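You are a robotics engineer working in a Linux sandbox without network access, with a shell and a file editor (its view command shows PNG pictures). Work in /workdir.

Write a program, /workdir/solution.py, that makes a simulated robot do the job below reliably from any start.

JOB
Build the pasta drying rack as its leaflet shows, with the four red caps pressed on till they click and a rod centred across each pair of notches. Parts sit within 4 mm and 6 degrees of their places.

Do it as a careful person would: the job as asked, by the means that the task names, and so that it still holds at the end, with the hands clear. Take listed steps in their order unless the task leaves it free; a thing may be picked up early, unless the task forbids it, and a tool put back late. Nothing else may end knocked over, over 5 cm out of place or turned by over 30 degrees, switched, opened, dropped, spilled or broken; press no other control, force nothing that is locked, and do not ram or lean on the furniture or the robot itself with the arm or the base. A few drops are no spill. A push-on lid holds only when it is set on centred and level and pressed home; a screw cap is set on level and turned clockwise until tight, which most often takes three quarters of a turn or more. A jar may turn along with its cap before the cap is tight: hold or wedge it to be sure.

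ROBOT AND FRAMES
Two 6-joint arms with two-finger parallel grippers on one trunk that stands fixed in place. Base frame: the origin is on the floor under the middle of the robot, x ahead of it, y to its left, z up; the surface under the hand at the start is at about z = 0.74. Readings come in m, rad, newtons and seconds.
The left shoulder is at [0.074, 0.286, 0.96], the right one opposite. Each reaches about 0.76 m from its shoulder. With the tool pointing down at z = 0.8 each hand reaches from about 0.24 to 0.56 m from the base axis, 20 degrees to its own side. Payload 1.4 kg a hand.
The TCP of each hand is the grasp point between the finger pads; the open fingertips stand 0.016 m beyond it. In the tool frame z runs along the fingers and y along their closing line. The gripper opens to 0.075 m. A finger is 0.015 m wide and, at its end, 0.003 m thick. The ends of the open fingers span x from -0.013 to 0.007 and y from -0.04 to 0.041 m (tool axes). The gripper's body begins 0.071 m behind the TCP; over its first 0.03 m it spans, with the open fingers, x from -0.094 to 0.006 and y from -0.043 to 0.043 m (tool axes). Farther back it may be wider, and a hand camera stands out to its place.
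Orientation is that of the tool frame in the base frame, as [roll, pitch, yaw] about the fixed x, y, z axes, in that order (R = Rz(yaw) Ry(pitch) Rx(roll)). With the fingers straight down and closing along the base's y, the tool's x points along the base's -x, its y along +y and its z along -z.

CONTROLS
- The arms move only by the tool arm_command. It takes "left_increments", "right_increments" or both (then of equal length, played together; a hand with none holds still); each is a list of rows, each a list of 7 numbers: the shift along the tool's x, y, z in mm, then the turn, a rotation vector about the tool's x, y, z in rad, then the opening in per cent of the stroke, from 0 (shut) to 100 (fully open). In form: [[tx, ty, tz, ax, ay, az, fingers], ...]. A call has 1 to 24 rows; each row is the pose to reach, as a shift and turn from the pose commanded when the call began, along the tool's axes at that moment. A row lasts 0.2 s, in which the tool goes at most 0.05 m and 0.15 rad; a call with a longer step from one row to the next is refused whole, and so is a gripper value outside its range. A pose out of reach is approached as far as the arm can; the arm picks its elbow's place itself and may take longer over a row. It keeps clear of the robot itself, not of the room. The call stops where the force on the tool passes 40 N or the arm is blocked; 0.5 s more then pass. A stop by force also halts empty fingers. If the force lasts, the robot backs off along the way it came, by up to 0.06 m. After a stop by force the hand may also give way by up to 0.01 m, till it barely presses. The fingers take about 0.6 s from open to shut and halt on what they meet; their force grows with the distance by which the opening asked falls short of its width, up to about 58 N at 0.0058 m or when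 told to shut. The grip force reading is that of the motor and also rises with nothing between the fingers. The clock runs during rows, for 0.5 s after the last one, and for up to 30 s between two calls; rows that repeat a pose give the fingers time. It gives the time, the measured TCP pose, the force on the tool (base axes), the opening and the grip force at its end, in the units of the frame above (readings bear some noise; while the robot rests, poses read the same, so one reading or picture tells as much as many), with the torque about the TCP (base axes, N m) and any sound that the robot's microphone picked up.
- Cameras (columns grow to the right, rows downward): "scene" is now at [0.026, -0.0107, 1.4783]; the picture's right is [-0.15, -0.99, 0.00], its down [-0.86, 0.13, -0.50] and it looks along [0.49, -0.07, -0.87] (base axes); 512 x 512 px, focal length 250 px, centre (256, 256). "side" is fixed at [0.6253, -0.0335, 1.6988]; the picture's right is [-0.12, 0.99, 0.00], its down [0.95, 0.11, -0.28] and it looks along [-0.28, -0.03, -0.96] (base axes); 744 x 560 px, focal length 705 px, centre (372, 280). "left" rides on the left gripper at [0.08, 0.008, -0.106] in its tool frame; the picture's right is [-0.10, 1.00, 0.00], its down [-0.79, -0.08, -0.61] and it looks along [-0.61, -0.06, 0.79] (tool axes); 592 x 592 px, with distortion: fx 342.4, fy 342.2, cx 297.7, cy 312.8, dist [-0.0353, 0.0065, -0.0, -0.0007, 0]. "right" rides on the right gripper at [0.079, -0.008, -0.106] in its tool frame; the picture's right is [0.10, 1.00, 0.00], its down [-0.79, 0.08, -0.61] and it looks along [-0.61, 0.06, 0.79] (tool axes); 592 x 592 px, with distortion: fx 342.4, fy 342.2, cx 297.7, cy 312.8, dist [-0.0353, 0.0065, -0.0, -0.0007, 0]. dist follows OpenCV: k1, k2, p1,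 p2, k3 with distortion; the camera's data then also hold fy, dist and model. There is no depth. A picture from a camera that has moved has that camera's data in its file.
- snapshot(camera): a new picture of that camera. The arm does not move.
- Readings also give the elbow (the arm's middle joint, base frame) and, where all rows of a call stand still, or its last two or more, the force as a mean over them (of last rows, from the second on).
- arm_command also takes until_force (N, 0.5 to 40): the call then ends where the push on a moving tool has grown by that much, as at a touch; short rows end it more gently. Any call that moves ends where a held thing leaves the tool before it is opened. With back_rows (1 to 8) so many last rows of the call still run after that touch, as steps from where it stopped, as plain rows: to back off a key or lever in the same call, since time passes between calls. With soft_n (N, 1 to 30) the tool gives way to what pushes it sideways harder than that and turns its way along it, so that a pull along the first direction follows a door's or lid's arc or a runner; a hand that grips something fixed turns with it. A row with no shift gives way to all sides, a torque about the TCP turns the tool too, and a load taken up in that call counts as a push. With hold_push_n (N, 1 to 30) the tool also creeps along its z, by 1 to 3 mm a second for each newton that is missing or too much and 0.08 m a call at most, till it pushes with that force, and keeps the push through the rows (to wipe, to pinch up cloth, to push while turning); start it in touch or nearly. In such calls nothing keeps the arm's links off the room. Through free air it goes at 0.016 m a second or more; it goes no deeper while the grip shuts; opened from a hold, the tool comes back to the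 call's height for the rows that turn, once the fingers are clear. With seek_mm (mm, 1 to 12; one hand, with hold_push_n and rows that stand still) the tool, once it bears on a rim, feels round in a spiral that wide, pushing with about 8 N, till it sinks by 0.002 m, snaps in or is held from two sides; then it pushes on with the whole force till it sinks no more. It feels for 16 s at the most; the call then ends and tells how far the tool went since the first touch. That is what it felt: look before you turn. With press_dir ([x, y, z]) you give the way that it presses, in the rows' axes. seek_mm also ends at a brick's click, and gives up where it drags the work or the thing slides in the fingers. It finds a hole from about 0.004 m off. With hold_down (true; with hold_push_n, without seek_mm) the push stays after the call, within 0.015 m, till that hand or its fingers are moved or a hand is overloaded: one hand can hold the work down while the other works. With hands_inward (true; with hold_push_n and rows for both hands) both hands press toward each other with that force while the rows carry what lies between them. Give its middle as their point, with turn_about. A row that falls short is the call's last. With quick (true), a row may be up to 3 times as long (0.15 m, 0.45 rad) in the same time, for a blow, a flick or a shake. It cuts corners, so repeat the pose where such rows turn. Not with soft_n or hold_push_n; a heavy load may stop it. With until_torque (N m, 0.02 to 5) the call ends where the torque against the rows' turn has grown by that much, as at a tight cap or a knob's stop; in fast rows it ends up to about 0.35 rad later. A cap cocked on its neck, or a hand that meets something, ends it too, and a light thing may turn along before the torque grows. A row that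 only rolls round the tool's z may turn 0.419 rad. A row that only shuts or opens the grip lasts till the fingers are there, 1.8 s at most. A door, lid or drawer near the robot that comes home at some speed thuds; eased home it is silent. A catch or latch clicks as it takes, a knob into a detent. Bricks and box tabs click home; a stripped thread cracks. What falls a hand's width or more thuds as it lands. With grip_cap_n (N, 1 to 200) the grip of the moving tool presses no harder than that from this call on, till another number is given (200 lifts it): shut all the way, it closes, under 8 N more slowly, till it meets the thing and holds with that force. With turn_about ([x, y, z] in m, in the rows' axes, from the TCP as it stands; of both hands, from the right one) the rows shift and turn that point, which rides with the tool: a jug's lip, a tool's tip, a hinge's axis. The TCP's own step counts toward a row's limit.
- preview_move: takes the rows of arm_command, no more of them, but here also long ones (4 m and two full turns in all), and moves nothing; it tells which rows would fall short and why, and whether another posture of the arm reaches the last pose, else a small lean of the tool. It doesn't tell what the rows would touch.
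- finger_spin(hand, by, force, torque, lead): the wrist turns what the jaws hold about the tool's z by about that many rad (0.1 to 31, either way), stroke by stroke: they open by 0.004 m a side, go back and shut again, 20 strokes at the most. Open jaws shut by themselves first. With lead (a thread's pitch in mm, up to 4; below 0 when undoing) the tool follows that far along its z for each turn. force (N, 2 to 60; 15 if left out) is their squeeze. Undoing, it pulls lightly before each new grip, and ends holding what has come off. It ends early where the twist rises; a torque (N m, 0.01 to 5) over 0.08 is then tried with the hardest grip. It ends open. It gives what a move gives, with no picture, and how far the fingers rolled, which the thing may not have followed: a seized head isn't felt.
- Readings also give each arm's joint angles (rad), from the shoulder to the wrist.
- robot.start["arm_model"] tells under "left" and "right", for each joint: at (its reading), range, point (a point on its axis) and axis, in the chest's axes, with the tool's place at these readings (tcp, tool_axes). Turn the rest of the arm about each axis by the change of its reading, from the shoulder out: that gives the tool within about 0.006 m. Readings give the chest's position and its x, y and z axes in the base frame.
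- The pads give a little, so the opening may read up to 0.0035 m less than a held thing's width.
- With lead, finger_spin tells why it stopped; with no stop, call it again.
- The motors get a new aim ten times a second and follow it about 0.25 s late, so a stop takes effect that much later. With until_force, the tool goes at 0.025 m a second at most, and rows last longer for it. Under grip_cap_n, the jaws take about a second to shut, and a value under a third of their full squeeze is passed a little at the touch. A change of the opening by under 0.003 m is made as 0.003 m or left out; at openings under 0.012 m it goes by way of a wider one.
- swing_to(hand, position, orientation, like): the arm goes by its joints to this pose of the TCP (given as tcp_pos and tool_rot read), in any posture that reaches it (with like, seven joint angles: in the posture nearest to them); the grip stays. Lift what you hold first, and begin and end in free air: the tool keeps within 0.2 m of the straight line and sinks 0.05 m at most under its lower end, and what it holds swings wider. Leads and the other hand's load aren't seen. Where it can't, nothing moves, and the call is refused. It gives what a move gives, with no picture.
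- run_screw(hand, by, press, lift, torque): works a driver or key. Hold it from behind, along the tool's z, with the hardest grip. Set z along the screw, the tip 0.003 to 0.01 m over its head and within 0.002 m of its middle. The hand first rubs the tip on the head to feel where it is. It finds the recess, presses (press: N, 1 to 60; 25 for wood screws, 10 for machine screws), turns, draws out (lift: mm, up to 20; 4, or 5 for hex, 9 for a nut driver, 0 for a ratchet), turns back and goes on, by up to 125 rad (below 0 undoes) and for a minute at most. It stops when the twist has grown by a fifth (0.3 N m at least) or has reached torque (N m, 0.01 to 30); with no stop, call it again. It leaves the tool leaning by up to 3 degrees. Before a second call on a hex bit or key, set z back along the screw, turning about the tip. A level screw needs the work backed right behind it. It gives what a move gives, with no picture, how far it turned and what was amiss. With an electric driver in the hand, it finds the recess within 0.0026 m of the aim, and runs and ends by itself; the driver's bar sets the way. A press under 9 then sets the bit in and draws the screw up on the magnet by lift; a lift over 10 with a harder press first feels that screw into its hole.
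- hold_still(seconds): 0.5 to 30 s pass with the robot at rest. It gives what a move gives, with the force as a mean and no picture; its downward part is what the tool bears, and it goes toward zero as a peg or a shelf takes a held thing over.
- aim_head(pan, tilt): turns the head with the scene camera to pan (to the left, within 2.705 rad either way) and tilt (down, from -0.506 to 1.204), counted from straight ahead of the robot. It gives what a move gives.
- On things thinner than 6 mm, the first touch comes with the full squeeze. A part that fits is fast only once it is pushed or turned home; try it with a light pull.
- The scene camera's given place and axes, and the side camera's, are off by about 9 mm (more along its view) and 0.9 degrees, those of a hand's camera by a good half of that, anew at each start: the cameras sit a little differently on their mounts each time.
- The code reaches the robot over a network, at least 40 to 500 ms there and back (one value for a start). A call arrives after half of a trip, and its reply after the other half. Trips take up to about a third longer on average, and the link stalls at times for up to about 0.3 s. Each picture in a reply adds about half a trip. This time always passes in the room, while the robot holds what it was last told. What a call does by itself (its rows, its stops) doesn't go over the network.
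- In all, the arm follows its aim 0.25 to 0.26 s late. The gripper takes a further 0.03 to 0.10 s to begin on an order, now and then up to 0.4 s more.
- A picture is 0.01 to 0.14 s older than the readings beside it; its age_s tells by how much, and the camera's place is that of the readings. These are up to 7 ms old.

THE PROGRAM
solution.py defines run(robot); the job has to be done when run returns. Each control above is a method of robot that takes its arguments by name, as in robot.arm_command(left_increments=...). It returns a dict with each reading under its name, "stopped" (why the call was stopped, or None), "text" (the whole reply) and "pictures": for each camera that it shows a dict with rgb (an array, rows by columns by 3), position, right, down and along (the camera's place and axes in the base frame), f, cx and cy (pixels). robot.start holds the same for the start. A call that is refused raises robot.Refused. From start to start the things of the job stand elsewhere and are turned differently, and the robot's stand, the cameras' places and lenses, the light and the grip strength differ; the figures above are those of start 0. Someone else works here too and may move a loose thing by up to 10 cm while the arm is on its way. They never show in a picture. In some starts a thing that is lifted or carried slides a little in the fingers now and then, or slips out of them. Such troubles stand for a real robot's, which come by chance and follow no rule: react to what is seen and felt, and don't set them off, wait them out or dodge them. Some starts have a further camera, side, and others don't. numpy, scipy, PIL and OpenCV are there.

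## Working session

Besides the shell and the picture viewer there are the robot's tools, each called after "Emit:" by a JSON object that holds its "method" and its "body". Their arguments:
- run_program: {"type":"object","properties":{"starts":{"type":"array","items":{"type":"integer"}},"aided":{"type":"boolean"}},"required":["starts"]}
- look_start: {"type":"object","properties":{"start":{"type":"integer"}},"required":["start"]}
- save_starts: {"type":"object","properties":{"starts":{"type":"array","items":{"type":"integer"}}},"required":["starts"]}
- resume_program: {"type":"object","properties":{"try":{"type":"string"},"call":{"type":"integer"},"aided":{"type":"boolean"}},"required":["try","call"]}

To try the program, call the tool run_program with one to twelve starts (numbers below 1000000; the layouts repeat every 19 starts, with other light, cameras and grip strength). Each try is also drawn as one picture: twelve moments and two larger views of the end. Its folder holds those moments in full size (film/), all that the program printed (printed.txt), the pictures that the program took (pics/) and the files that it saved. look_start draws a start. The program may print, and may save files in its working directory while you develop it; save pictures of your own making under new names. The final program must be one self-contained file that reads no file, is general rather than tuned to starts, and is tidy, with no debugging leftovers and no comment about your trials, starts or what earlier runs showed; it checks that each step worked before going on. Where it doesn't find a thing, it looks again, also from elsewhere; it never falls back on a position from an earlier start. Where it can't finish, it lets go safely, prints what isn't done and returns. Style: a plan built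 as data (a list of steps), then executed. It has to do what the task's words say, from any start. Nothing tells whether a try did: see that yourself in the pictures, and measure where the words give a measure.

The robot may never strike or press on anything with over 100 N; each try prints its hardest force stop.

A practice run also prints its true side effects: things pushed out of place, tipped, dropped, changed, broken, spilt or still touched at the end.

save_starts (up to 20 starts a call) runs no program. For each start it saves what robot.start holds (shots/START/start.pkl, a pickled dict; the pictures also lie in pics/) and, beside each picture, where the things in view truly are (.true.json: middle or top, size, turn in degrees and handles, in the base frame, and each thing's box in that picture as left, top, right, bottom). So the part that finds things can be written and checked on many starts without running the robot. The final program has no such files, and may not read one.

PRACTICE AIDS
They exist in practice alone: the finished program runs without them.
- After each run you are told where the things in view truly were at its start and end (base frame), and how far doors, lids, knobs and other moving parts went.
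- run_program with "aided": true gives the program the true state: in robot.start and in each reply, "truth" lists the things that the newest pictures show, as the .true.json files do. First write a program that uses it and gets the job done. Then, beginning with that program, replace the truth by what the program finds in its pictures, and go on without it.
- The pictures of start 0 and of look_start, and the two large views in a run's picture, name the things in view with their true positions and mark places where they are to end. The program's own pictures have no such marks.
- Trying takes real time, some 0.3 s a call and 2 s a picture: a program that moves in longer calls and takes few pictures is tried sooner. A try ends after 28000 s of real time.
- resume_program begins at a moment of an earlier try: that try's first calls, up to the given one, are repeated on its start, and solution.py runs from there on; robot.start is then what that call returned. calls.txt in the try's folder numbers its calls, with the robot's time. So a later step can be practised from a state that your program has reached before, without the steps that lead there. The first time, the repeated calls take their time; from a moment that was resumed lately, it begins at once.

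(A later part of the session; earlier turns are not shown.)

```bash
cd /workdir; cat src/d_view.py src/e_world.py
```

```text
# ---------------------------------------------------------------- pictures

Outline = namedtuple('Outline', 'points normals channels')
Fit = namedtuple('Fit', 'step information matched share outline')


def ramp(value, low, high):
    return np.clip((value - low) / (high - low), 0, 1)


def sample(image, pixels, how=cv2.INTER_LINEAR):
    """The image at a two-dimensional array of pixel positions."""
    return cv2.remap(image, pixels.astype(np.float32), None, how, borderMode=cv2.BORDER_REPLICATE)


def chroma(rgb):
    logs = np.log(cv2.GaussianBlur(rgb.astype(np.float32), (0, 0), 0.9) + 2)
    return logs[..., 0] - logs[..., 1], logs[..., 1] - logs[..., 2], logs.mean(-1)


def colour_cast(rgb):
    """The chroma of the commonest near-grey in a picture of the table."""
    u, v, light = chroma(rgb)
    lit = light > np.percentile(light, 55)
    counts, us, vs = np.histogram2d(u[lit], v[lit], 50, [(-0.25, 0.25)] * 2)
    i, j = np.unravel_index(ndimage.gaussian_filter(counts, 1.5).argmax(), counts.shape)
    return us[i:i + 2].mean(), vs[j:j + 2].mean()


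def camera_pose(picture):
    u, _, v = np.linalg.svd(np.array([picture['right'], picture['down'], picture['along']]).T)
    pose = shift(*picture['position'])
    pose[:3, :3] = u @ v
    return pose


class View:
    """A hand camera's picture, with maps of the parts' colours, and the stance that it was taken from."""

    def __init__(self, picture, cast, stance, mount, opening):
        self.picture, self.stance, self.mount, self.opening = picture, stance, mount, opening
        self.rgb = picture['rgb'].astype(np.float32)
        self.size = np.array(self.rgb.shape[1::-1])
        self.focal = np.array([picture['f'], picture.get('fy', picture['f'])])
        self.centre = np.array([picture['cx'], picture['cy']]) - 0.5
        self.dist = picture.get('dist', np.zeros(5))
        u, v, light = chroma(self.rgb)
        u, v = u - cast[0], v - cast[1]
        tan, red = ramp(v - 1.45 * u, -0.16, -0.09), ramp(u - 1.5 * v, 0.15, 0.35)
        wood = ramp(u + v, 0.15, 0.4) * ramp(u, 0.06, 0.14) * (1 - red)
        self.plain = (1 - ramp(np.hypot(u, v), 0.1, 0.2)).astype(np.float32)
        self.maps = np.array([wood * tan, wood * (1 - tan), red, light / 0.7], np.float32)

    @property
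    def pose(self):
        return self.stance.pose @ self.mount.local

    def linearised(self):
        tool, slope = self.stance.linearised()
        pose = tool @ self.mount.local
        slope[:, self.mount.index] += adjoint(pose)
        return pose, slope

    def distort(self, flat):
        x, y = flat[..., 0], flat[..., 1]
        k1, k2, p1, p2, k3 = self.dist
        r = np.minimum(x * x + y * y, 3.0)
        gain = 1 + r * (k1 + r * (k2 + r * k3))
        return np.stack([x * gain + 2 * p1 * x * y + p2 * (r + 2 * x * x),
                         y * gain + p1 * (r + 2 * y * y) + 2 * p2 * x * y], -1)

    def pixels(self, points):
        """Where points, given in the camera's axes, fall in the picture."""
        return self.distort(points[..., :2] / np.maximum(points[..., 2:], 1e-3)) * self.focal + self.centre

    def rays(self, pixels):
        """The directions of pixels, in the camera's axes."""
        flat = seen = (pixels - self.centre) / self.focal
        for _ in range(5):
            flat = flat + seen - self.distort(flat)
        return unit(np.c_[flat, np.ones(len(flat))])

    def inside(self, pixels, border=4):
        return ((pixels >= border) & (pixels < self.size - border - 1)).all(-1)

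    def pixel_motions(self, relative, points):
        """The pixels of a thing's points, and how they move with a small motion of the thing in its own axes."""
        pixels = self.pixels(carry(relative, points))
        moved = [self.pixels(carry(relative @ twist(step), points)) for step in np.eye(6) * 1e-5]
        return pixels, (np.stack(moved, -1) - pixels[..., None]) / 1e-5

    def fingertips(self):
        """The pixels of the two open fingers' tips, in a picture whose background is light throughout."""
        light, tips = self.maps[BRIGHT], []
        tool = inverse(self.mount.local)
        for tip in FINGER_TIPS:
            x, y = self.pixels(carry(tool, tip)).astype(int)
            patch = np.exp(0.7 * light[y - 45:y + 70, x - 70:x + 70])
            dark = patch < (np.percentile(patch, 3) + np.percentile(patch, 50)) / 2
            labels = ndimage.label(dark)[0]
            rows, columns = np.nonzero(labels == np.bincount(labels[dark]).argmax())
            tips.append([x - 70 + columns[rows < rows.min() + 3].mean(), y - 45 + rows.min() - 1.0])
        return np.array(tips)

    def holes(self):
        """The middles of the dark ellipses in brown wood."""
        red = cv2.GaussianBlur(self.rgb[..., 0], (0, 0), 0.7)
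        around = cv2.morphologyEx(red, cv2.MORPH_CLOSE, cv2.getStructuringElement(cv2.MORPH_ELLIPSE, (31, 31)))
        labels, found, ring = ndimage.label(red < 0.55 * around)[0], [], circle(1, n=24)[:, :2]
        for number, window in enumerate(ndimage.find_objects(labels), 1):
            rows, columns = np.nonzero(ndimage.binary_fill_holes(labels[window] == number))
            if not 10 < len(rows) < 900:
                continue
            spots = np.c_[columns + window[1].start, rows + window[0].start]
            spread, axes = np.linalg.eigh(np.cov(spots.T) + np.eye(2) / 12)
            radii, middle = 2 * np.sqrt(spread), spots.mean(0)
            wood = middle + ring * (1.15 * radii + 2) @ axes.T
            if (len(rows) > 0.85 * np.pi * radii.prod() and radii[1] < 3.5 * radii[0] and self.inside(wood, 0).all()
                    and np.mean(sample(self.maps[BROWN], wood[None]) > 0.3) > 0.85):
                normals = unit(ring / radii @ axes.T)
                rim = middle + ring * radii @ axes.T
                rim += normals * self.edges(rim, normals)[0][:, None]
                found.append(cv2.fitEllipse(rim.astype(np.float32))[0])
        return np.array(found).reshape(-1, 2)

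    def edges(self, pixels, normals):
        """Along each normal, the offset of the nearest clear change of colour, and its steepness."""
        steps, across = np.arange(-4, 4.1, 0.5), normals[:, ::-1] * [1, -1]
        line = pixels[:, None] + normals[:, None] * steps[:, None]
        profile = sum(sample(self.rgb, line + k * across[:, None], cv2.INTER_CUBIC) for k in (-1, 0, 1)) / 3
        steep, steps = np.linalg.norm(profile[:, 2:] - profile[:, :-2], axis=2), steps[2:-2]
        before, here, after = steep[:, :-2], steep[:, 1:-1], steep[:, 2:]
        peaks = here * ((here >= before) & (here > after))
        best = np.arange(len(pixels)), (peaks * np.exp(-steps ** 2 / 8)).argmax(1)
        curve = np.maximum(2 * here[best] - before[best] - after[best], 1e-6)
        return steps[best[1]] + np.clip(0.25 * (after[best] - before[best]) / curve, -0.25, 0.25), peaks[best]

    def contrast(self, pixels, outline, reach):
        """How much more of the expected colour lies just inside an outline than just outside it."""
        def look(at):
            x, y = np.moveaxis(np.clip(np.rint(at).astype(int), 0, self.size - 1), -1, 0)
            return self.maps[outline.channels, y, x]
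        return np.clip(look(pixels - reach * outline.normals) - look(pixels + reach * outline.normals), -1, 1)

    def parts_colours(self, pixels, outline):
        """Whether the colour changes across an outline as it should. Brown wood may be black in the shade."""
        shade = -self.contrast(pixels, outline._replace(channels=BRIGHT), 2) * (outline.channels == BROWN)
        return (self.contrast(pixels, outline, 2) > 0.2) | (shade > 0.6)

    def outline(self, shape, relative, others):
        """Points on the edges of a shape that should show clearly among other pieces, all in the camera's axes."""
        loops = [(circle(r, z) + [x, y, 0], BRIGHT) for x, y, z, r in shape.holes]
        loops += [(solid.corners, shape.colour) for solid in shape.solids]
        points, normals, channels = [np.zeros((0, 3))], [np.zeros((0, 2))], []
        for corners, channel in loops:
            corners = corners[carry(relative, corners)[:, 2] > 0.02]
            if len(corners) < 3:
                continue
            seen = carry(relative, corners)
            flat = seen[:, :2] / seen[:, 2:]
            ring = cv2.convexHull(flat.astype(np.float32), returnPoints=False).ravel()
            ring = np.r_[ring, ring[0]]
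            lengths = np.linalg.norm(np.diff(flat[ring], axis=0), axis=1) * self.focal[0]
            marks = np.r_[0, np.cumsum(np.minimum(np.minimum(lengths / 2, 4 + lengths / 10), 60))]
            at = np.arange(0.5, marks[-1] - 0.01)
            here, ahead = (np.stack([np.interp(at + d, marks, c) for c in corners[ring].T], 1) for d in (0, 0.01))
            along = self.pixels(carry(relative, ahead)) - self.pixels(carry(relative, here))
            points.append(here)
            normals.append(unit(along[:, ::-1] * [1, -1]) * (-1 if channel == BRIGHT else 1))
            channels += [channel] * len(at)
        points, normals, channels = np.vstack(points), np.vstack(normals), np.array(channels, int)
        pixels = self.pixels(carry(relative, points))
        keep = self.inside(pixels)
        if not keep.any():
            return Outline(points[keep], normals[keep], channels[keep])
        points, normals, channels, pixels = points[keep], normals[keep], channels[keep], pixels[keep]
        scene, distance = Scene([(shape, relative)] + others), np.linalg.norm(carry(relative, points), axis=1)
        within, _ = scene.hit(self.rays(pixels - 2 * normals))
        beyond, depth = scene.hit(self.rays(pixels + 3 * normals))
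        free = (scene.colours[beyond] != shape.colour) & (depth > distance - 0.012)
        keep = (within == 0) & np.where(channels == BRIGHT, beyond == 0, free)
        return Outline(points[keep], normals[keep], channels[keep])

    def fit(self, shape, relative, spread, others):
        """Fits a shape to the picture. Its pose may differ from relative by spread @ step, for a step of about unit
        size. Gives None where too little of it is in sight."""
        outline = self.outline(shape, relative, others)
        if len(outline.points) < 12:
            return None
        step = self.rough_step(relative, spread, outline)
        for _ in range(2):
            outline = self.outline(shape, relative @ twist(spread @ step), others)
            if len(outline.points) < 12:
                return None
            pixels, motions = self.pixel_motions(relative @ twist(spread @ step), outline.points)
            offsets, steepness = self.edges(pixels, outline.normals)
            clear = (steepness > 2.5) & self.parts_colours(pixels + outline.normals * offsets[:, None], outline)
            slope = np.einsum('ni,nij->nj', outline.normals, motions) @ spread
            swell = 0.3 * np.c_[outline.channels == BRIGHT, outline.channels != BRIGHT]
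            offsets, slope = offsets + slope @ step, np.c_[slope, swell]
            unknown, noise = np.r_[step, 0, 0], 0.2 * np.sqrt(max(1, clear.sum() / 15))
            for width in (3.0, 2.0, 1.5, 1.2, 1.2):
                weight = clear * np.maximum(1 - ((offsets - slope @ unknown) / width) ** 2, 0) ** 2 / noise ** 2
                normal = slope.T * weight @ slope + np.eye(8)
                unknown = np.linalg.solve(normal, slope.T * weight @ offsets)
            step = unknown[:6]
        matched = clear & (np.abs(offsets - slope @ unknown) < 0.8)
        return Fit(step, np.linalg.inv(np.linalg.inv(normal)[:6, :6]), matched.sum(), matched.mean(), outline)

    def rough_step(self, relative, spread, outline):
        """The step at which an outline best parts the shape's colour from its surroundings, by a narrowing search."""
        outline = Outline(*(field[::len(field) // 120 + 1] for field in outline))
        pixels, motions = self.pixel_motions(relative, outline.points)
        motions = motions @ spread
        doubt = np.percentile(np.linalg.norm(np.einsum('ni,nij->nj', outline.normals, motions), axis=1), 90)
        best, width, random = np.zeros((1, 6)), 1.6, np.random.default_rng(0)
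        while width * doubt > 0.7:
            steps = np.vstack([best, best[random.integers(len(best), size=900)] + width * random.normal(size=(900, 6))])
            moved = pixels + np.einsum('nij,hj->hni', motions, steps, optimize=True)
            reach = np.clip(0.4 * width * doubt, 1.5, 5)
            score = self.contrast(moved, outline, reach).mean(1) - 0.004 * (steps ** 2).sum(1)
            best, width = steps[np.argsort(-score)[:12]], width * 0.55
        return best[0]


# ---------------------------------------------------------------- the parts and where they are

class Trouble(Exception):
    """A step did not work out."""


class Part(Frame):
    """A part of the rack. Its seat is the place in the rack that it has been put in, if any."""

    def __init__(self, belief, kind, local, sigma):
        super().__init__(belief, None, local, sigma)
        self.kind, self.shape, self.seat = kind, kind.shape, None


# How a kind of part lies about: its pose at x = y = yaw = 0, how far that may be off, and its footprint from above
# (the heights to look at, half its length along x and y, and the width of the free border round it), and how much of
# its outline must show for it to be believed.
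Kind = namedtuple('Kind', 'name count shape rest sigma heights half border agreement')
BASES = Kind('base', 1, BASE, shift(z=TABLE_Z + BASE_HEIGHT), [0.006, 0.006, 2e-4, 0.001, 0.001, 0.04],
             [TABLE_Z + BASE_HEIGHT], (0.07, 0.128), 0.02, 0.55)
POSTS = Kind('post', 4, POST, shift(z=TABLE_Z + 0.006 + TENON), [0.004, 0.004, 0.001, 0.015, 0.015, 1e-4],
             TABLE_Z + np.linspace(0.05, 0.16, 5), (0.007, 0.007), 0.014, 0.5)
RODS = Kind('rod', 6, ROD, shift(z=TABLE_Z + 0.018) @ turn(1, np.pi / 2), [5e-4, 0.003, 0.006, 0.025, 0.002, 1e-4],
            [TABLE_Z + 0.018], (0.095, 0.005), 0.012, 0.55)
RAILS = Kind('rail', 2, RAIL, shift(z=TABLE_Z), [0.004, 0.006, 2e-4, 0.001, 0.002, 0.025],
             [TABLE_Z + 0.008], (0.009, 0.122), 0.024, 0.6)
CAPS = Kind('cap', 4, CAP, shift(z=TABLE_Z), [0.004, 0.004, 2e-4, 0.002, 0.002, 1e-4],
            [TABLE_Z + 0.009], (0.008, 0.008), 0.016, 0.75)

CELL = 0.002
GRID = np.stack(np.meshgrid(np.arange(0.1, 0.8, CELL), np.arange(-0.56, 0.56, CELL), indexing='ij'), -1)


def footprint(kind, yaw):
    """A filter that answers with 1 to a part of this kind with nothing of its colour round it."""
    reach = int((np.hypot(*kind.half) + kind.border) / CELL) + 1
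    spots = np.stack(np.meshgrid(*[np.arange(-reach, reach + 1) * CELL] * 2, indexing='ij'), -1)
    outside = (np.abs(spots @ turn(2, yaw)[:2, :2]) - kind.half).max(-1)
    inner, border = outside < 0, (outside > kind.border / 3) & (outside < kind.border)
    return (inner / inner.sum() - border / border.sum()).astype(np.float32)


class World:
    """The parts found so far, the other things to keep clear of, and the ways to keep track of them."""

    def __init__(self):
        self.belief, self.parts, self.seated, self.arms = Belief(), [], {}, {}
        self.fixtures = [(TABLE, np.eye(4))] + [(PEDESTAL, arm_root(hand)) for hand in SIDE]

    def all(self, kind):
        return [part for part in self.parts if part.kind is kind]

    @property
    def base(self):
        return self.all(BASES)[0]

    def pieces(self, without=()):
        return [(part.shape, part.pose) for part in self.parts if part not in without] + self.fixtures

    def surroundings(self, view, without=()):
        """All that may hide something in a view, in the camera's axes."""
        pieces = self.pieces(without)
        for arm in self.arms.values():
            stance, opening = (view.stance, view.opening) if arm.hand == view.stance.hand else (arm.stance, arm.opening)
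            own = arm_pieces(arm.hand, stance.true_joints(stance.q), opening, stance.pose)
            pieces += [piece for piece in own if piece[0] is not CAMERA or stance is not view.stance]
        to_camera = inverse(view.pose)
        return [(shape, to_camera @ pose) for shape, pose in pieces]

    def try_fit(self, view, part, slack=(0.0,) * 6):
        """Fits a part in a view, as if it might have shifted by slack. Also gives how the unknowns follow the fit."""
        (camera, camera_slope), (pose, slope) = view.linearised(), part.linearised()
        slope = adjoint(inverse(pose)) @ (slope - camera_slope)
        cross = self.belief.cov @ slope.T
        spread = np.linalg.cholesky(slope @ cross + covariance(slack) + covariance(np.repeat([1e-4, 1e-3], 3)))
        fit = view.fit(part.shape, inverse(camera) @ pose, spread, self.surroundings(view, [part]))
        return fit, np.linalg.solve(spread, cross.T).T

    def track(self, view, part, slack=None):
        """Updates the estimate from how a part shows in a view. With slack, the part may have shifted by that much.
        Tells whether it is there, or None where the view can't tell."""
        fit, gain = self.try_fit(view, part)
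        if slack is not None:
            wide, _ = self.try_fit(view, part, slack)
            if wide and wide.share > 0.5 and (not fit or wide.matched > fit.matched + 4
                                              and wide.share > fit.share + 0.03):
                part.loosen(slack)
                fit, gain = self.try_fit(view, part)
        if not fit:
            return None
        if fit.share < 0.5 or fit.step @ fit.step > 40:
            return False
        self.belief.mean += gain @ fit.step
        self.belief.cov -= gain @ (np.eye(6) - np.linalg.inv(fit.information)) @ gain.T
        return True

    # ------------------------------------------------------------ finding the parts

    def take_fingertips(self, view):
        """Corrects a camera's place on its hand by where the fingertips show."""
        seen = view.fingertips()

        def misfit():
            relative = inverse(view.mount.local)
            pixels, motions = view.pixel_motions(relative, FINGER_TIPS)
            slope = np.zeros((4, len(self.belief.mean)))
            slope[:, view.mount.index] = -motions.reshape(4, 6) @ adjoint(view.mount.local)
            return (pixels - seen).ravel() / 0.6, slope / 0.6
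        self.belief.observe(misfit)

    @staticmethod
    def base_holes(view):
        """The pixels of the base's four holes in the order of CORNERS, and the base's pose, or None."""
        pixels, camera = view.holes(), view.pose
        rays = view.rays(pixels) @ camera[:3, :3].T
        spots = (camera[:3, 3] + rays * ((BASES.rest[2, 3] - camera[2, 3]) / rays[:, 2:]))[:, :2] @ [1, 1j]
        model, options = np.array(CORNERS) @ [1, 1j], []
        for first, second in itertools.permutations(range(len(spots)), 2):
            scale = (spots[first] - spots[second]) / (model[0] - model[1])
            order = np.abs(spots[first] + scale * (model - model[0])[:, None] - spots).argmin(1)
            four = spots[order]
            scale = np.vdot(model, four) / np.vdot(model, model)
            error = np.abs(four.mean() + scale * model - four).max()
            if error < 0.018 and 0.7 < abs(scale) < 1.4 and scale.real > 0:
                mix = np.random.default_rng(0).dirichlet(np.ones(4), 100)
                if sample(view.maps[BROWN], (mix @ pixels[order])[None]).mean() > 0.65:
                    pose = shift(four.mean().real, four.mean().imag) @ turn(2, np.angle(scale)) @ BASES.rest
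                    options.append((error, pixels[order], pose))
        return min(options, key=lambda option: option[0])[1:] if options else None

    def calibrate(self, sightings):
        """Finds the base and the arms' errors together, from views with the pixels of the base's holes."""
        points, trust = np.c_[CORNERS, np.zeros(4)], iter([1e3, 1e3, 20, 5, 2, 1, 1, 1])

        def misfit():
            errors, slopes, (pose, slope) = [], [], self.base.linearised()
            for view, seen in sightings:
                camera, camera_slope = view.linearised()
                pixels, motions = view.pixel_motions(inverse(camera) @ pose, points)
                errors.append((pixels - seen).ravel())
                slopes.append(motions.reshape(8, 6) @ adjoint(inverse(pose)) @ (slope - camera_slope))
            errors = np.concatenate(errors)
            noise = 0.25 * np.hypot(1, errors / next(trust))
            return errors / noise, np.vstack(slopes) / noise[:, None]
        self.belief.observe(misfit, 7)
        return np.mean(np.abs(misfit()[0]) < 2.5) > 0.9

    def add_stand(self):
        """Notes the block that the posts stand in."""
        feet = np.array([post.pose[:3, 3] for post in self.all(POSTS) if not post.seat])
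        row = np.linalg.svd(feet - feet.mean(0))[2][0]
        along = (feet - feet.mean(0)) @ row
        block = box((along.min() - 0.03, along.max() + 0.03), (-0.022, 0.022), (TABLE_Z - POSTS.rest[2, 3], 0), 0.1)
        self.fixtures.append((Shape(OTHER, [block]), shift(*feet.mean(0)) @ turn(2, heading(row))))

    def from_above(self, views, image_of, heights, without=()):
        """For each cell of the table, the mean of an image over the views in which no known thing hides that cell."""
        total, weight = np.zeros((2,) + GRID.shape[:2], np.float32)
        for view in views:
            coarse = np.stack(np.meshgrid(*[np.arange(2, n, 5) for n in view.size]), -1)
            scene = Scene([piece for piece in self.surroundings(view, without) if piece[0].colour != OTHER
                           or any(piece[0] is shape for shape in (PALM, WRIST, LOWER_ARM, *FINGERS.values()))])
            free = scene.hit(view.rays(coarse.reshape(-1, 2)))[0] < 0
            free = cv2.erode(free.reshape(coarse.shape[:2]).astype(np.float32), np.ones((2, 2)))
            for z in heights:
                seen = carry(inverse(view.pose), np.dstack([GRID, np.full(GRID.shape[:2], z)]))
                pixels = view.pixels(seen)
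                share = sample(free, (pixels - 2) / 5) * view.inside(pixels) / (seen ** 2).sum(-1)
                total += share * sample(image_of(view), pixels)
                weight += share
        return total / (weight + 0.5 * len(heights))

    def candidates(self, views, kind, without=()):
        """Poses at which the views show something like a part of this kind, with scores, the best first."""
        seen = self.from_above(views, lambda view: view.maps[kind.shape.colour], kind.heights, without)
        yaws = np.radians(np.arange(-88, 91, 2)) if kind.half[0] != kind.half[1] else [0.0]
        best, best_yaw = np.full((2,) + seen.shape, -1.0)
        for yaw in yaws:
            score = cv2.filter2D(seen, -1, footprint(kind, yaw), borderType=cv2.BORDER_CONSTANT)
            best, best_yaw = np.maximum(best, score), np.where(score > best, yaw, best_yaw)
        found = []
        while best.max() > 0.3 and len(found) < kind.count + 4:
            cell = np.unravel_index(best.argmax(), best.shape)
            found.append((best[cell], shift(*GRID[cell]) @ turn(2, best_yaw[cell]) @ kind.rest))
            offsets = np.abs((GRID - GRID[cell]) @ turn(2, best_yaw[cell])[:2, :2])
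            best[(offsets < np.multiply(kind.half, 1.5) + 0.01).all(-1)] = -1
        return found


    def agreement(self, views, part):
        """The share of a part's outline that the views bear out."""
        fits = [fit for fit, _ in (self.try_fit(view, part) for view in views) if fit]
        return sum(fit.matched for fit in fits) / max(sum(len(fit.outline.points) for fit in fits), 40)

    def discover(self, views, kind):
        """Adds the parts of a kind that the views show and that are not known yet. They are tried together, as they
        hide each other."""
        wanted, known = kind.count - len(self.all(kind)), list(self.parts)
        poses = [pose for _, pose in self.candidates(views, kind)] if wanted else []
        before = self.belief.mean.copy(), self.belief.cov.copy()
        while poses:
            new = [Part(self.belief, kind, pose, kind.sigma) for pose in poses[:wanted]]
            self.parts = known + new
            for view in views:
                for part in new:
                    self.track(view, part)
            shares = [self.agreement(views, part) for part in new]
            note(kind.name, *[(mm(part.pose[:3, 3]), round(float(share), 2)) for part, share in zip(new, shares)])  #dev
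            if min(shares) > kind.agreement:
                return
            del poses[np.argmin(shares)]
            (self.belief.mean, self.belief.cov), self.parts = (array.copy() for array in before), known
```

```bash
cd /workdir; cat src/f_arm.py src/g_grasp.py src/h_search.py
```

```text
# ---------------------------------------------------------------- moving an arm

STIFFNESS = np.array([80.0, 80.0, 80.0, 10.0, 10.0, 10.0])
FRICTION_LAGS = np.array([[-0.004, -0.011, -0.013, -0.012, -0.008, -0.007], [0.004, 0.011, 0.009, 0.012, 0.008, 0.007]])
JOINTS = np.arange(6)
JOINT_LEVERS = np.array([0.45, 0.45, 0.35, 0.3, 0.25, 0.12])
TRAVEL_GAP = 0.022


def joint_distance(a, b):
    return np.linalg.norm((a - b) * JOINT_LEVERS, axis=-1)


class Arm:
    """An arm with its camera. Its aim is the joint vector last commanded, which the soft joints trail."""

    def __init__(self, robot, world, hand):
        self.robot, self.world, self.hand = robot, world, hand
        self.aim = self.read_joints(robot.start)
        self.stance = Stance(world.belief, hand, self.aim)
        self.to_camera = inverse(links(hand, self.aim)[-1]) @ camera_pose(robot.start['pictures'][hand])
        self.mount = Frame(world.belief, None, self.to_camera, [0.004, 0.004, 0.008, 0.008, 0.008, 0.008])
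        self.lags = FRICTION_LAGS.copy()
        self.opening = self.grip = STROKE
        self.load = self.cast = None
        self.heard, self.resting = '', False

    @property
    def q(self):
        return self.stance.q

    @property
    def pose(self):
        return self.stance.pose

    def linearised(self):
        return self.stance.linearised()

    def read_joints(self, reply):
        q = joints_for(self.hand, from_reading(reply[f'{self.hand}_tcp_pos'], reply[f'{self.hand}_tool_rot']))
        return np.delete(reply[f'{self.hand}_joint angles'], 2) if q is None else q

    def take_reading(self, reply):
        self.stance.move_to(self.read_joints(reply))
        self.opening, self.resting = reply[f'{self.hand}_opening'], False
        self.heard += reply['text']

    def picture(self, keep=False):
        """A new view. One to keep has a stance of its own, so that it stays true when the arm moves on."""
        picture = self.robot.snapshot(camera=self.hand)['pictures'][self.hand]
        self.cast = self.cast or colour_cast(picture['rgb'])
        q = joints_for(self.hand, camera_pose(picture) @ inverse(self.to_camera))
        self.stance.move_to(self.q if q is None else q)
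        stance = Stance(self.world.belief, self.hand, self.q, self.stance.errors) if keep else self.stance
        return View(picture, self.cast, stance, self.mount, self.opening)

    def find_camera(self, views):
        """Corrects the camera's place on the hand by the open fingers, which alone stay dark in all the views."""
        picture = dict(views[0].picture, rgb=np.max([view.rgb for view in views], 0))
        self.world.take_fingertips(View(picture, self.cast, self.stance, self.mount, self.opening))

    # ------------------------------------------------------------ commands

    def swing(self, q):
        """Goes to joint angles whatever was commanded before."""
        pose = links(self.hand, q)[-1]
        self.take_reading(self.robot.swing_to(hand=self.hand, position=pose[:3, 3].tolist(),
                                              orientation=[float(a) for a in to_angles(pose)]))
        self.aim = q

    def command(self, aims):
        """Plays joint aims, a row each, with more rows between those too far apart for one."""
        rows, last = [], self.aim
        for aim in aims:
            aim = np.clip(aim, *(JOINT_RANGE + [0.01, -0.01]).T)
            aim[2] = max(aim[2], 0.4)
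            step = untwist(inverse(links(self.hand, last)[-1]) @ links(self.hand, aim)[-1])
            count = int(max(np.linalg.norm(step[:3]) / 0.04, np.linalg.norm(step[3:]) / 0.12)) + 1
            rows += list(np.linspace(last, aim, count + 1)[1:])
            last = aim
        for first in range(0, len(rows), 24):
            batch, start = rows[first:first + 24], inverse(links(self.hand, self.aim)[-1])
            steps = [untwist(start @ links(self.hand, q)[-1]) * np.repeat([1000, 1], 3) for q in batch]
            reply = self.robot.arm_command(**{f'{self.hand}_increments': [
                step.tolist() + [100 * self.grip / STROKE] for step in steps]})
            self.take_reading(reply)
            self.aim = batch[-1]
            if reply['stopped']:
                self.swing(self.q)
                raise Trouble(f'the {self.hand} arm was stopped: {reply["stopped"]}')

    def set_grip(self, width):
        self.grip = min(width, STROKE)
        self.command([self.aim] * 3)

    def follow(self, path, pace):
        """Moves through joint vectors, pace metres a row, leading each joint by what friction holds it back."""
        aims, last, lead = [], self.q, self.aim - self.q
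        for q in path:
            lead = np.where(np.abs(q - last) > 0.003, self.lags[(q > last).astype(int), JOINTS], lead)
            aims += list(np.linspace(last, q, int(joint_distance(q, last) / pace) + 2) + lead)
            last = q
        self.command(aims)

    def steer(self, pose, points, free=True):
        """Takes a short step to a pose, for the sake of some points that ride with the tool. A joint that starts from
        rest within its friction moves less exactly than one that goes on, so as few of them as will do are moved."""
        q, frames = self.q, links(self.hand, self.q)
        effect = [point_motions(self.hand, q, point) * [[1], [1], [0.4]] for point in carry(frames[-1], points)]
        effect = np.vstack([np.vstack(effect) / np.sqrt(len(effect)), 0.06 * joint_motions(self.hand, frames)[3:],
                            0.02 * np.eye(6)])
        wanted, lag = effect @ (self.readings_for(pose) - q), self.aim - q
        back, ahead = self.lags.mean(0) + 0.8 * (self.lags - self.lags.mean(0))
        options = []
        for moved in itertools.product((0, 1), repeat=6):
            step = np.linalg.lstsq(effect * moved, wanted, rcond=None)[0] * moved
            lead = np.where(step > 0, np.maximum(lag, ahead), np.where(step < 0, np.minimum(lag, back), lag))
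            doubt = (0.0003 * np.array(moved) + np.minimum(0.15 * np.abs(lead - lag), 0.0012)) * effect
            options.append((np.sum((effect @ step - wanted) ** 2) + np.sum(doubt ** 2), step, lead))
        _, step, lead = min(options, key=lambda option: option[0])
        self.command(np.linspace(q, q + step, int(np.linalg.norm(wanted) / 0.002) + 2)[1:] + lead)
        note('   steer', mm(step), 'lead', mm(lead), 'got', mm(self.q - q)) if VERBOSE else 0  #dev
        if free:
            slid = np.nonzero((self.q - q) * np.sign(step) > 0.002)[0]
            way = (step[slid] > 0).astype(int)
            self.lags[way, slid] += 0.5 * np.clip((self.aim - self.q)[slid] - self.lags[way, slid], -0.006, 0.006)

    def readings_for(self, pose):
        q = self.stance.readings_for(pose)
        if joint_room(q) < -0.02:
            raise Trouble(f'the {self.hand} arm does not reach there')
        return q

    def line_to(self, pose):
        """Joint vectors along the straight way to a pose."""
        start = self.pose
        step = untwist(inverse(start) @ pose)
        count = int(np.linalg.norm(step[:3]) / 0.02) + 1
        return [self.readings_for(start @ twist(step * k / count)) for k in range(1, count + 1)]

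    def glide(self, pose, pace=0.012):
        self.follow(self.line_to(pose), pace)

    def yield_to(self, force, point):
        """How far the aim must lie beyond the joints for the tool to press down on a point with this force."""
        read = carry(links(self.hand, self.q)[-1] @ inverse(self.pose), point)
        down = links(self.hand, self.q)[-1][:3, :3] @ self.pose[:3, :3].T @ -UP
        return point_motions(self.hand, self.q, read).T @ down * force / STIFFNESS

    def relax(self):
        """Takes all push off, without moving."""
        self.command(np.linspace(self.aim, self.q, int(joint_distance(self.aim, self.q) / 0.02) + 3)[1:])

    # ------------------------------------------------------------ keeping clear

    def obstacles(self, without=()):
        pieces = self.world.pieces([self.load, *without])
        for other in self.world.arms.values():
            if other is not self and other.resting:
                pieces += arm_pieces(other.hand, other.q, other.opening)
        return Scene(pieces)

    def gap(self, scene, q, opening, load=None):
        """How clear of a scene the arm is at these readings, with a load (a shape and its pose in the hand)."""
        tool = self.stance.pose_at(q)
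        pieces = arm_pieces(self.hand, self.stance.true_joints(q), opening, tool)
        pieces += [(load[0], tool @ load[1])] if load else []
        return scene.gap(np.vstack([carry(pose, shape.skin) for shape, pose in pieces]))

    def find_path(self, goal):
        """Joint vectors that lead clear of everything to the goal, from a road map that is checked as it is needed."""
        scene, load = self.obstacles(), self.load and (self.load.shape, self.load.local)
        opening, random = max(self.opening, self.grip), np.random.default_rng(0)
        ends = np.array([self.q, goal])
        end_gaps = np.array([self.gap(scene, q, opening, load) for q in ends])

        def clear(q, margin):
            needed = min(margin, *(end_gaps - 0.002 + 0.12 * joint_distance(q, ends)))
            return self.gap(scene, q, opening, load) > needed

        def passable(a, b, margin):
            between = np.linspace(a, b, int(joint_distance(a, b) / 0.015) + 3)[1:-1]
            return all(clear(q, margin) for q in random.permutation(between))

        for count, margin in ((0, TRAVEL_GAP), (40, TRAVEL_GAP), (120, TRAVEL_GAP * 0.7)):
            nodes = list(ends)
            for _ in range(20 * count):
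                share, wander = np.clip(random.uniform(-0.3, 1.3), 0, 1), random.uniform(0.2, 1)
                pose = links(self.hand, ends[0] + share * (ends[1] - ends[0]))[-1]
                pose = shift(*wander * random.normal([0, 0, 0.08], [0.08, 0.08, 0.06])) @ pose
                q = joints_for(self.hand, pose @ twist(np.r_[0, 0, 0, wander * random.normal(0, 0.2, 3)]))
                if len(nodes) < count and joint_room(q) > 0.05 and clear(q, margin):
                    nodes.append(q)
            nodes, checked = np.array(nodes), set()
            costs = joint_distance(nodes[:, None], nodes) + 0.03
            for _ in range(4 * count + 1):
                before, route = dijkstra(costs, indices=1, return_predecessors=True)[1], [0]
                while before[route[-1]] >= 0:
                    route.append(before[route[-1]])
                if len(route) == 1:
                    break
                for a, b in zip(route, route[1:]):
                    if (a, b) not in checked and not passable(nodes[a], nodes[b], margin):
                        costs[a, b] = costs[b, a] = 0
                        break
                    checked.add((a, b))
                else:
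                    return list(nodes[route[1:]])
        raise Trouble(f'the {self.hand} arm finds no clear way')

    def travel(self, goal):
        """Goes to joint readings through free air, once the other arm is out of the way."""
        for other in self.world.arms.values():
            if other is not self:
                other.rest()
        self.go(goal)

    def go(self, goal):
        for q in self.find_path(goal):
            self.follow([q], 0.025 if self.load else 0.04)
            if joint_distance(self.aim, self.q) > 0.035:
                self.swing(self.q)
                raise Trouble(f'the {self.hand} arm fell short of its way')

    def rest(self):
        if not self.resting:
            side = SIDE[self.hand]
            self.go(joints_for(self.hand, hand_pose((0.24, -0.44 * side, 1.04), -0.65 * side, 0.2)))
            self.resting = True


# ---------------------------------------------------------------- choosing a grasp

# How a kind of part is handled: the width between the fingers and the opening to come with; its grips (the tool's
# pose in the part's axes) and the turns about its z that leave it the same; how far above the grasp the hand waits,
# clear of all, and how far it aims from; how deep the part sinks into its seat, and the points that must meet the
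# seat.
Handling = namedtuple('Handling', 'width opening grips spins wait aim depth keys')
TILTS = np.radians(np.arange(0, 53, 4))
ALL_ROUND = np.radians(np.arange(0, 360, 10))


def fingers_down_to(height, tilt, x=0.0):
    """The tilted tool whose lowest fingertip corner is at a height, with the middle of the pads' ends over x."""
    pose = hand_pose((0, 0, 0), 0, tilt)
    return shift(x - carry(pose, [-0.003, 0, 0.008])[0], 0, height - carry(pose, FINGER_TIPS[0])[2]) @ pose


HANDLING = {
    'post': Handling(2 * POST_RADIUS, 0.036,
                     [fingers_down_to(POST_BODY - drop, tilt) for tilt in TILTS for drop in (0.028, 0.036)],
                     ALL_ROUND, 0.075, 0.012, TENON, [[0, 0, -TENON], [0, 0, 0.02]]),
    'rail': Handling(NOTCH_PITCH - NOTCH_WIDTH, 0.027, [fingers_down_to(NOTCH_FLOOR + 0.001, tilt) for tilt in TILTS],
                     [0.0], 0.045, 0.014, PIN, [[0, -HOLE_Y, 0], [0, HOLE_Y, 0]]),
    'cap': Handling(2 * CAP_RADIUS, 0.04, [fingers_down_to(0.004, tilt) for tilt in TILTS],
                    ALL_ROUND, 0.05, 0.012, PIN - RAIL_HEIGHT, [[0, 0, 0], [0, 0, 0.01]]),
    'rod': Handling(2 * ROD_RADIUS, 0.022,
                    [turn(1, -np.pi / 2) @ fingers_down_to(-0.009, tilt, x) for tilt in TILTS for x in (-0.02, -0.079)],
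                    ALL_ROUND, 0.045, 0.018, RAIL_HEIGHT - NOTCH_FLOOR, [[0, 0, -HOLE_X], [0, 0, HOLE_X]]),
}
Choice = namedtuple('Choice', 'score arm part grip spin')


def best_spin(arm, scene, pose, grip, handling, rise):
    """The score and turn with which the hand best holds a part at a pose and also rises from there, or None."""
    options = []
    for spin in handling.spins:
        tool = pose @ turn(2, spin) @ grip
        if tool[2, 2] > -0.5 or joints_for(arm.hand, tool) is None:
            continue
        low, high = (arm.stance.readings_for(shift(z=z) @ tool) for z in (0, rise))
        room = min(joint_room(low), joint_room(high))
        if room > 0.03:
            strain = 1.5 * (1 + tool[2, 2]) + 0.8 * tool[2, 1] ** 2 + 0.04 * low[5] ** 2
            options.append((-np.exp(-room / 0.12) - strain, spin, low, high))
    best = None
    for score, spin, low, high in sorted(options, key=lambda option: -option[0]):
        if best and best[0] >= score:
            break
        gap = min(arm.gap(scene, q, handling.opening) for q in (low, (low + high) / 2, high))
        if gap > 0 and (not best or score - np.exp(-gap / 0.004) > best[0]):
            best = score - np.exp(-gap / 0.004), spin
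    return best


def choose_grasp(world, parts, seats):
    """The best arm, part and grip to take one of the parts and set it at one of the poses, or None."""
    handling, best = HANDLING[parts[0].kind.name], None
    for arm in world.arms.values():
        scene = Scene(world.pieces())
        for grip in handling.grips:
            there = [best_spin(arm, scene, seat, grip, handling, handling.depth + 0.02) for seat in seats]
            there = max((option[0] for option in there if option), default=None)
            for part in parts if there is not None else ():
                if best and best.score >= there:
                    break
                here = best_spin(arm, scene, part.pose, grip, handling, handling.wait)
                if here and (not best or there + here[0] > best.score):
                    best = Choice(there + here[0], arm, part, grip, here[1])
    return best


# ---------------------------------------------------------------- looking for the parts

LOOK_HEIGHT = 1.03
HEADROOM = Shape(OTHER, [box((0.15, 1.0), (-0.6, 0.6), (TABLE_Z, 0.965), 1.0)]), np.eye(4)
# Spots of the table to look at, each from so many sides.
SURVEY = {'right': [((0.29, -0.28), 1), ((0.28, -0.06), 1), ((0.45, -0.08), 4), ((0.6, -0.12), 1), ((0.45, -0.32), 2)],
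          'left': [((0.42, 0.18), 2), ((0.45, -0.04), 4), ((0.29, 0.04), 1)]}


def lookouts(arm, spot, count, seed=0):
    """Joint vectors, as unlike each other as can be, from which the camera sees a spot well clear of the fingers."""
    options = []
    for swerve, tilt, slope in itertools.product(np.linspace(-0.45, 0.45, 7), np.linspace(0, 0.5, 6), (0.33, 0.12)):
        pose = hand_pose((0, 0, LOOK_HEIGHT), heading(spot - arm_root(arm.hand)[:2, 3]) + swerve, tilt)
        eye, ray = (pose @ arm.to_camera)[:3, 3], pose[:3, :3] @ [-slope, 0, 1]
        pose = shift(*(spot - (eye + ray * (TABLE_Z - eye[2]) / ray[2])[:2])) @ pose
        q = joints_for(arm.hand, pose)
        room = min(joint_room(q), 0.1) + min(pose[0, 3] - 0.22, 0) + 0.2 * slope - 0.001 * (abs(swerve) + tilt)
        if joint_room(q) > 0.02:
            options.append((room, q))
    options.sort(key=lambda option: -option[0])
    options = np.array([q for room, q in options if room > options[0][0] - 0.03]).reshape(-1, 6)
    chosen = list(options[np.random.default_rng(seed).integers(len(options), size=1) if seed else slice(1)])
    while 0 < len(chosen) < count:
        chosen.append(options[np.linalg.norm(options[:, None] - chosen, axis=2).min(1).argmax()])
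    return chosen


def look_at(arm, spots, seed=0):
    """Views of some spots of the table, each from as many sides as it says."""
    goals, views = [q for spot, count in spots for q in lookouts(arm, np.array(spot), count, seed)], []
    arm.grip = STROKE
    while goals:
        arm.travel(goals.pop(joint_distance(np.array(goals), arm.q).argmin()))
        views.append(arm.picture(keep=True))
    return views


def find_base(world, views):
    """Finds the base and, by it, the errors of the arms' readings."""
    sightings = [(view, world.base_holes(view)) for view in views]
    sightings = [(view, *found) for view, found in sightings if found]
    note('sightings', [view.stance.hand[0] for view, _, _ in sightings])  #dev
    if any(sum(view.stance.hand == hand for view, _, _ in sightings) < 2 for hand in SIDE):
        raise Trouble('the base is not seen')
    before = world.belief.mean.copy(), world.belief.cov.copy()
    world.parts = [Part(world.belief, BASES, sightings[0][2], [0.05, 0.05, 2e-4, 0.001, 0.001, 0.2])]
    if not world.calibrate([(view, pixels) for view, pixels, _ in sightings]):
        (world.belief.mean, world.belief.cov), world.parts = before, []
        raise Trouble('the views of the base do not agree')
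    world.seated['base'] = world.base


def survey(world, attempt):
    """Looks the table over from above, where nothing can be in the way, and finds all the parts."""
    views, fixtures = [], list(world.fixtures)
    world.fixtures.append(HEADROOM)
    try:
        for hand, spots in SURVEY.items():
            own = look_at(world.arms[hand], spots, attempt)
            world.arms[hand].find_camera(own)
            views += own
    finally:
        world.fixtures = fixtures
    if not world.parts:
        find_base(world, views)
    for kind in (RAILS, CAPS, RODS, POSTS):
        world.discover(views, kind)
    missing = [kind.name for kind in (POSTS, RODS, RAILS, CAPS) if len(world.all(kind)) < kind.count]
    if missing:
        raise Trouble(f'not every {" and ".join(missing)} is seen')
    world.add_stand()
    truth_check(world)  #dev
```

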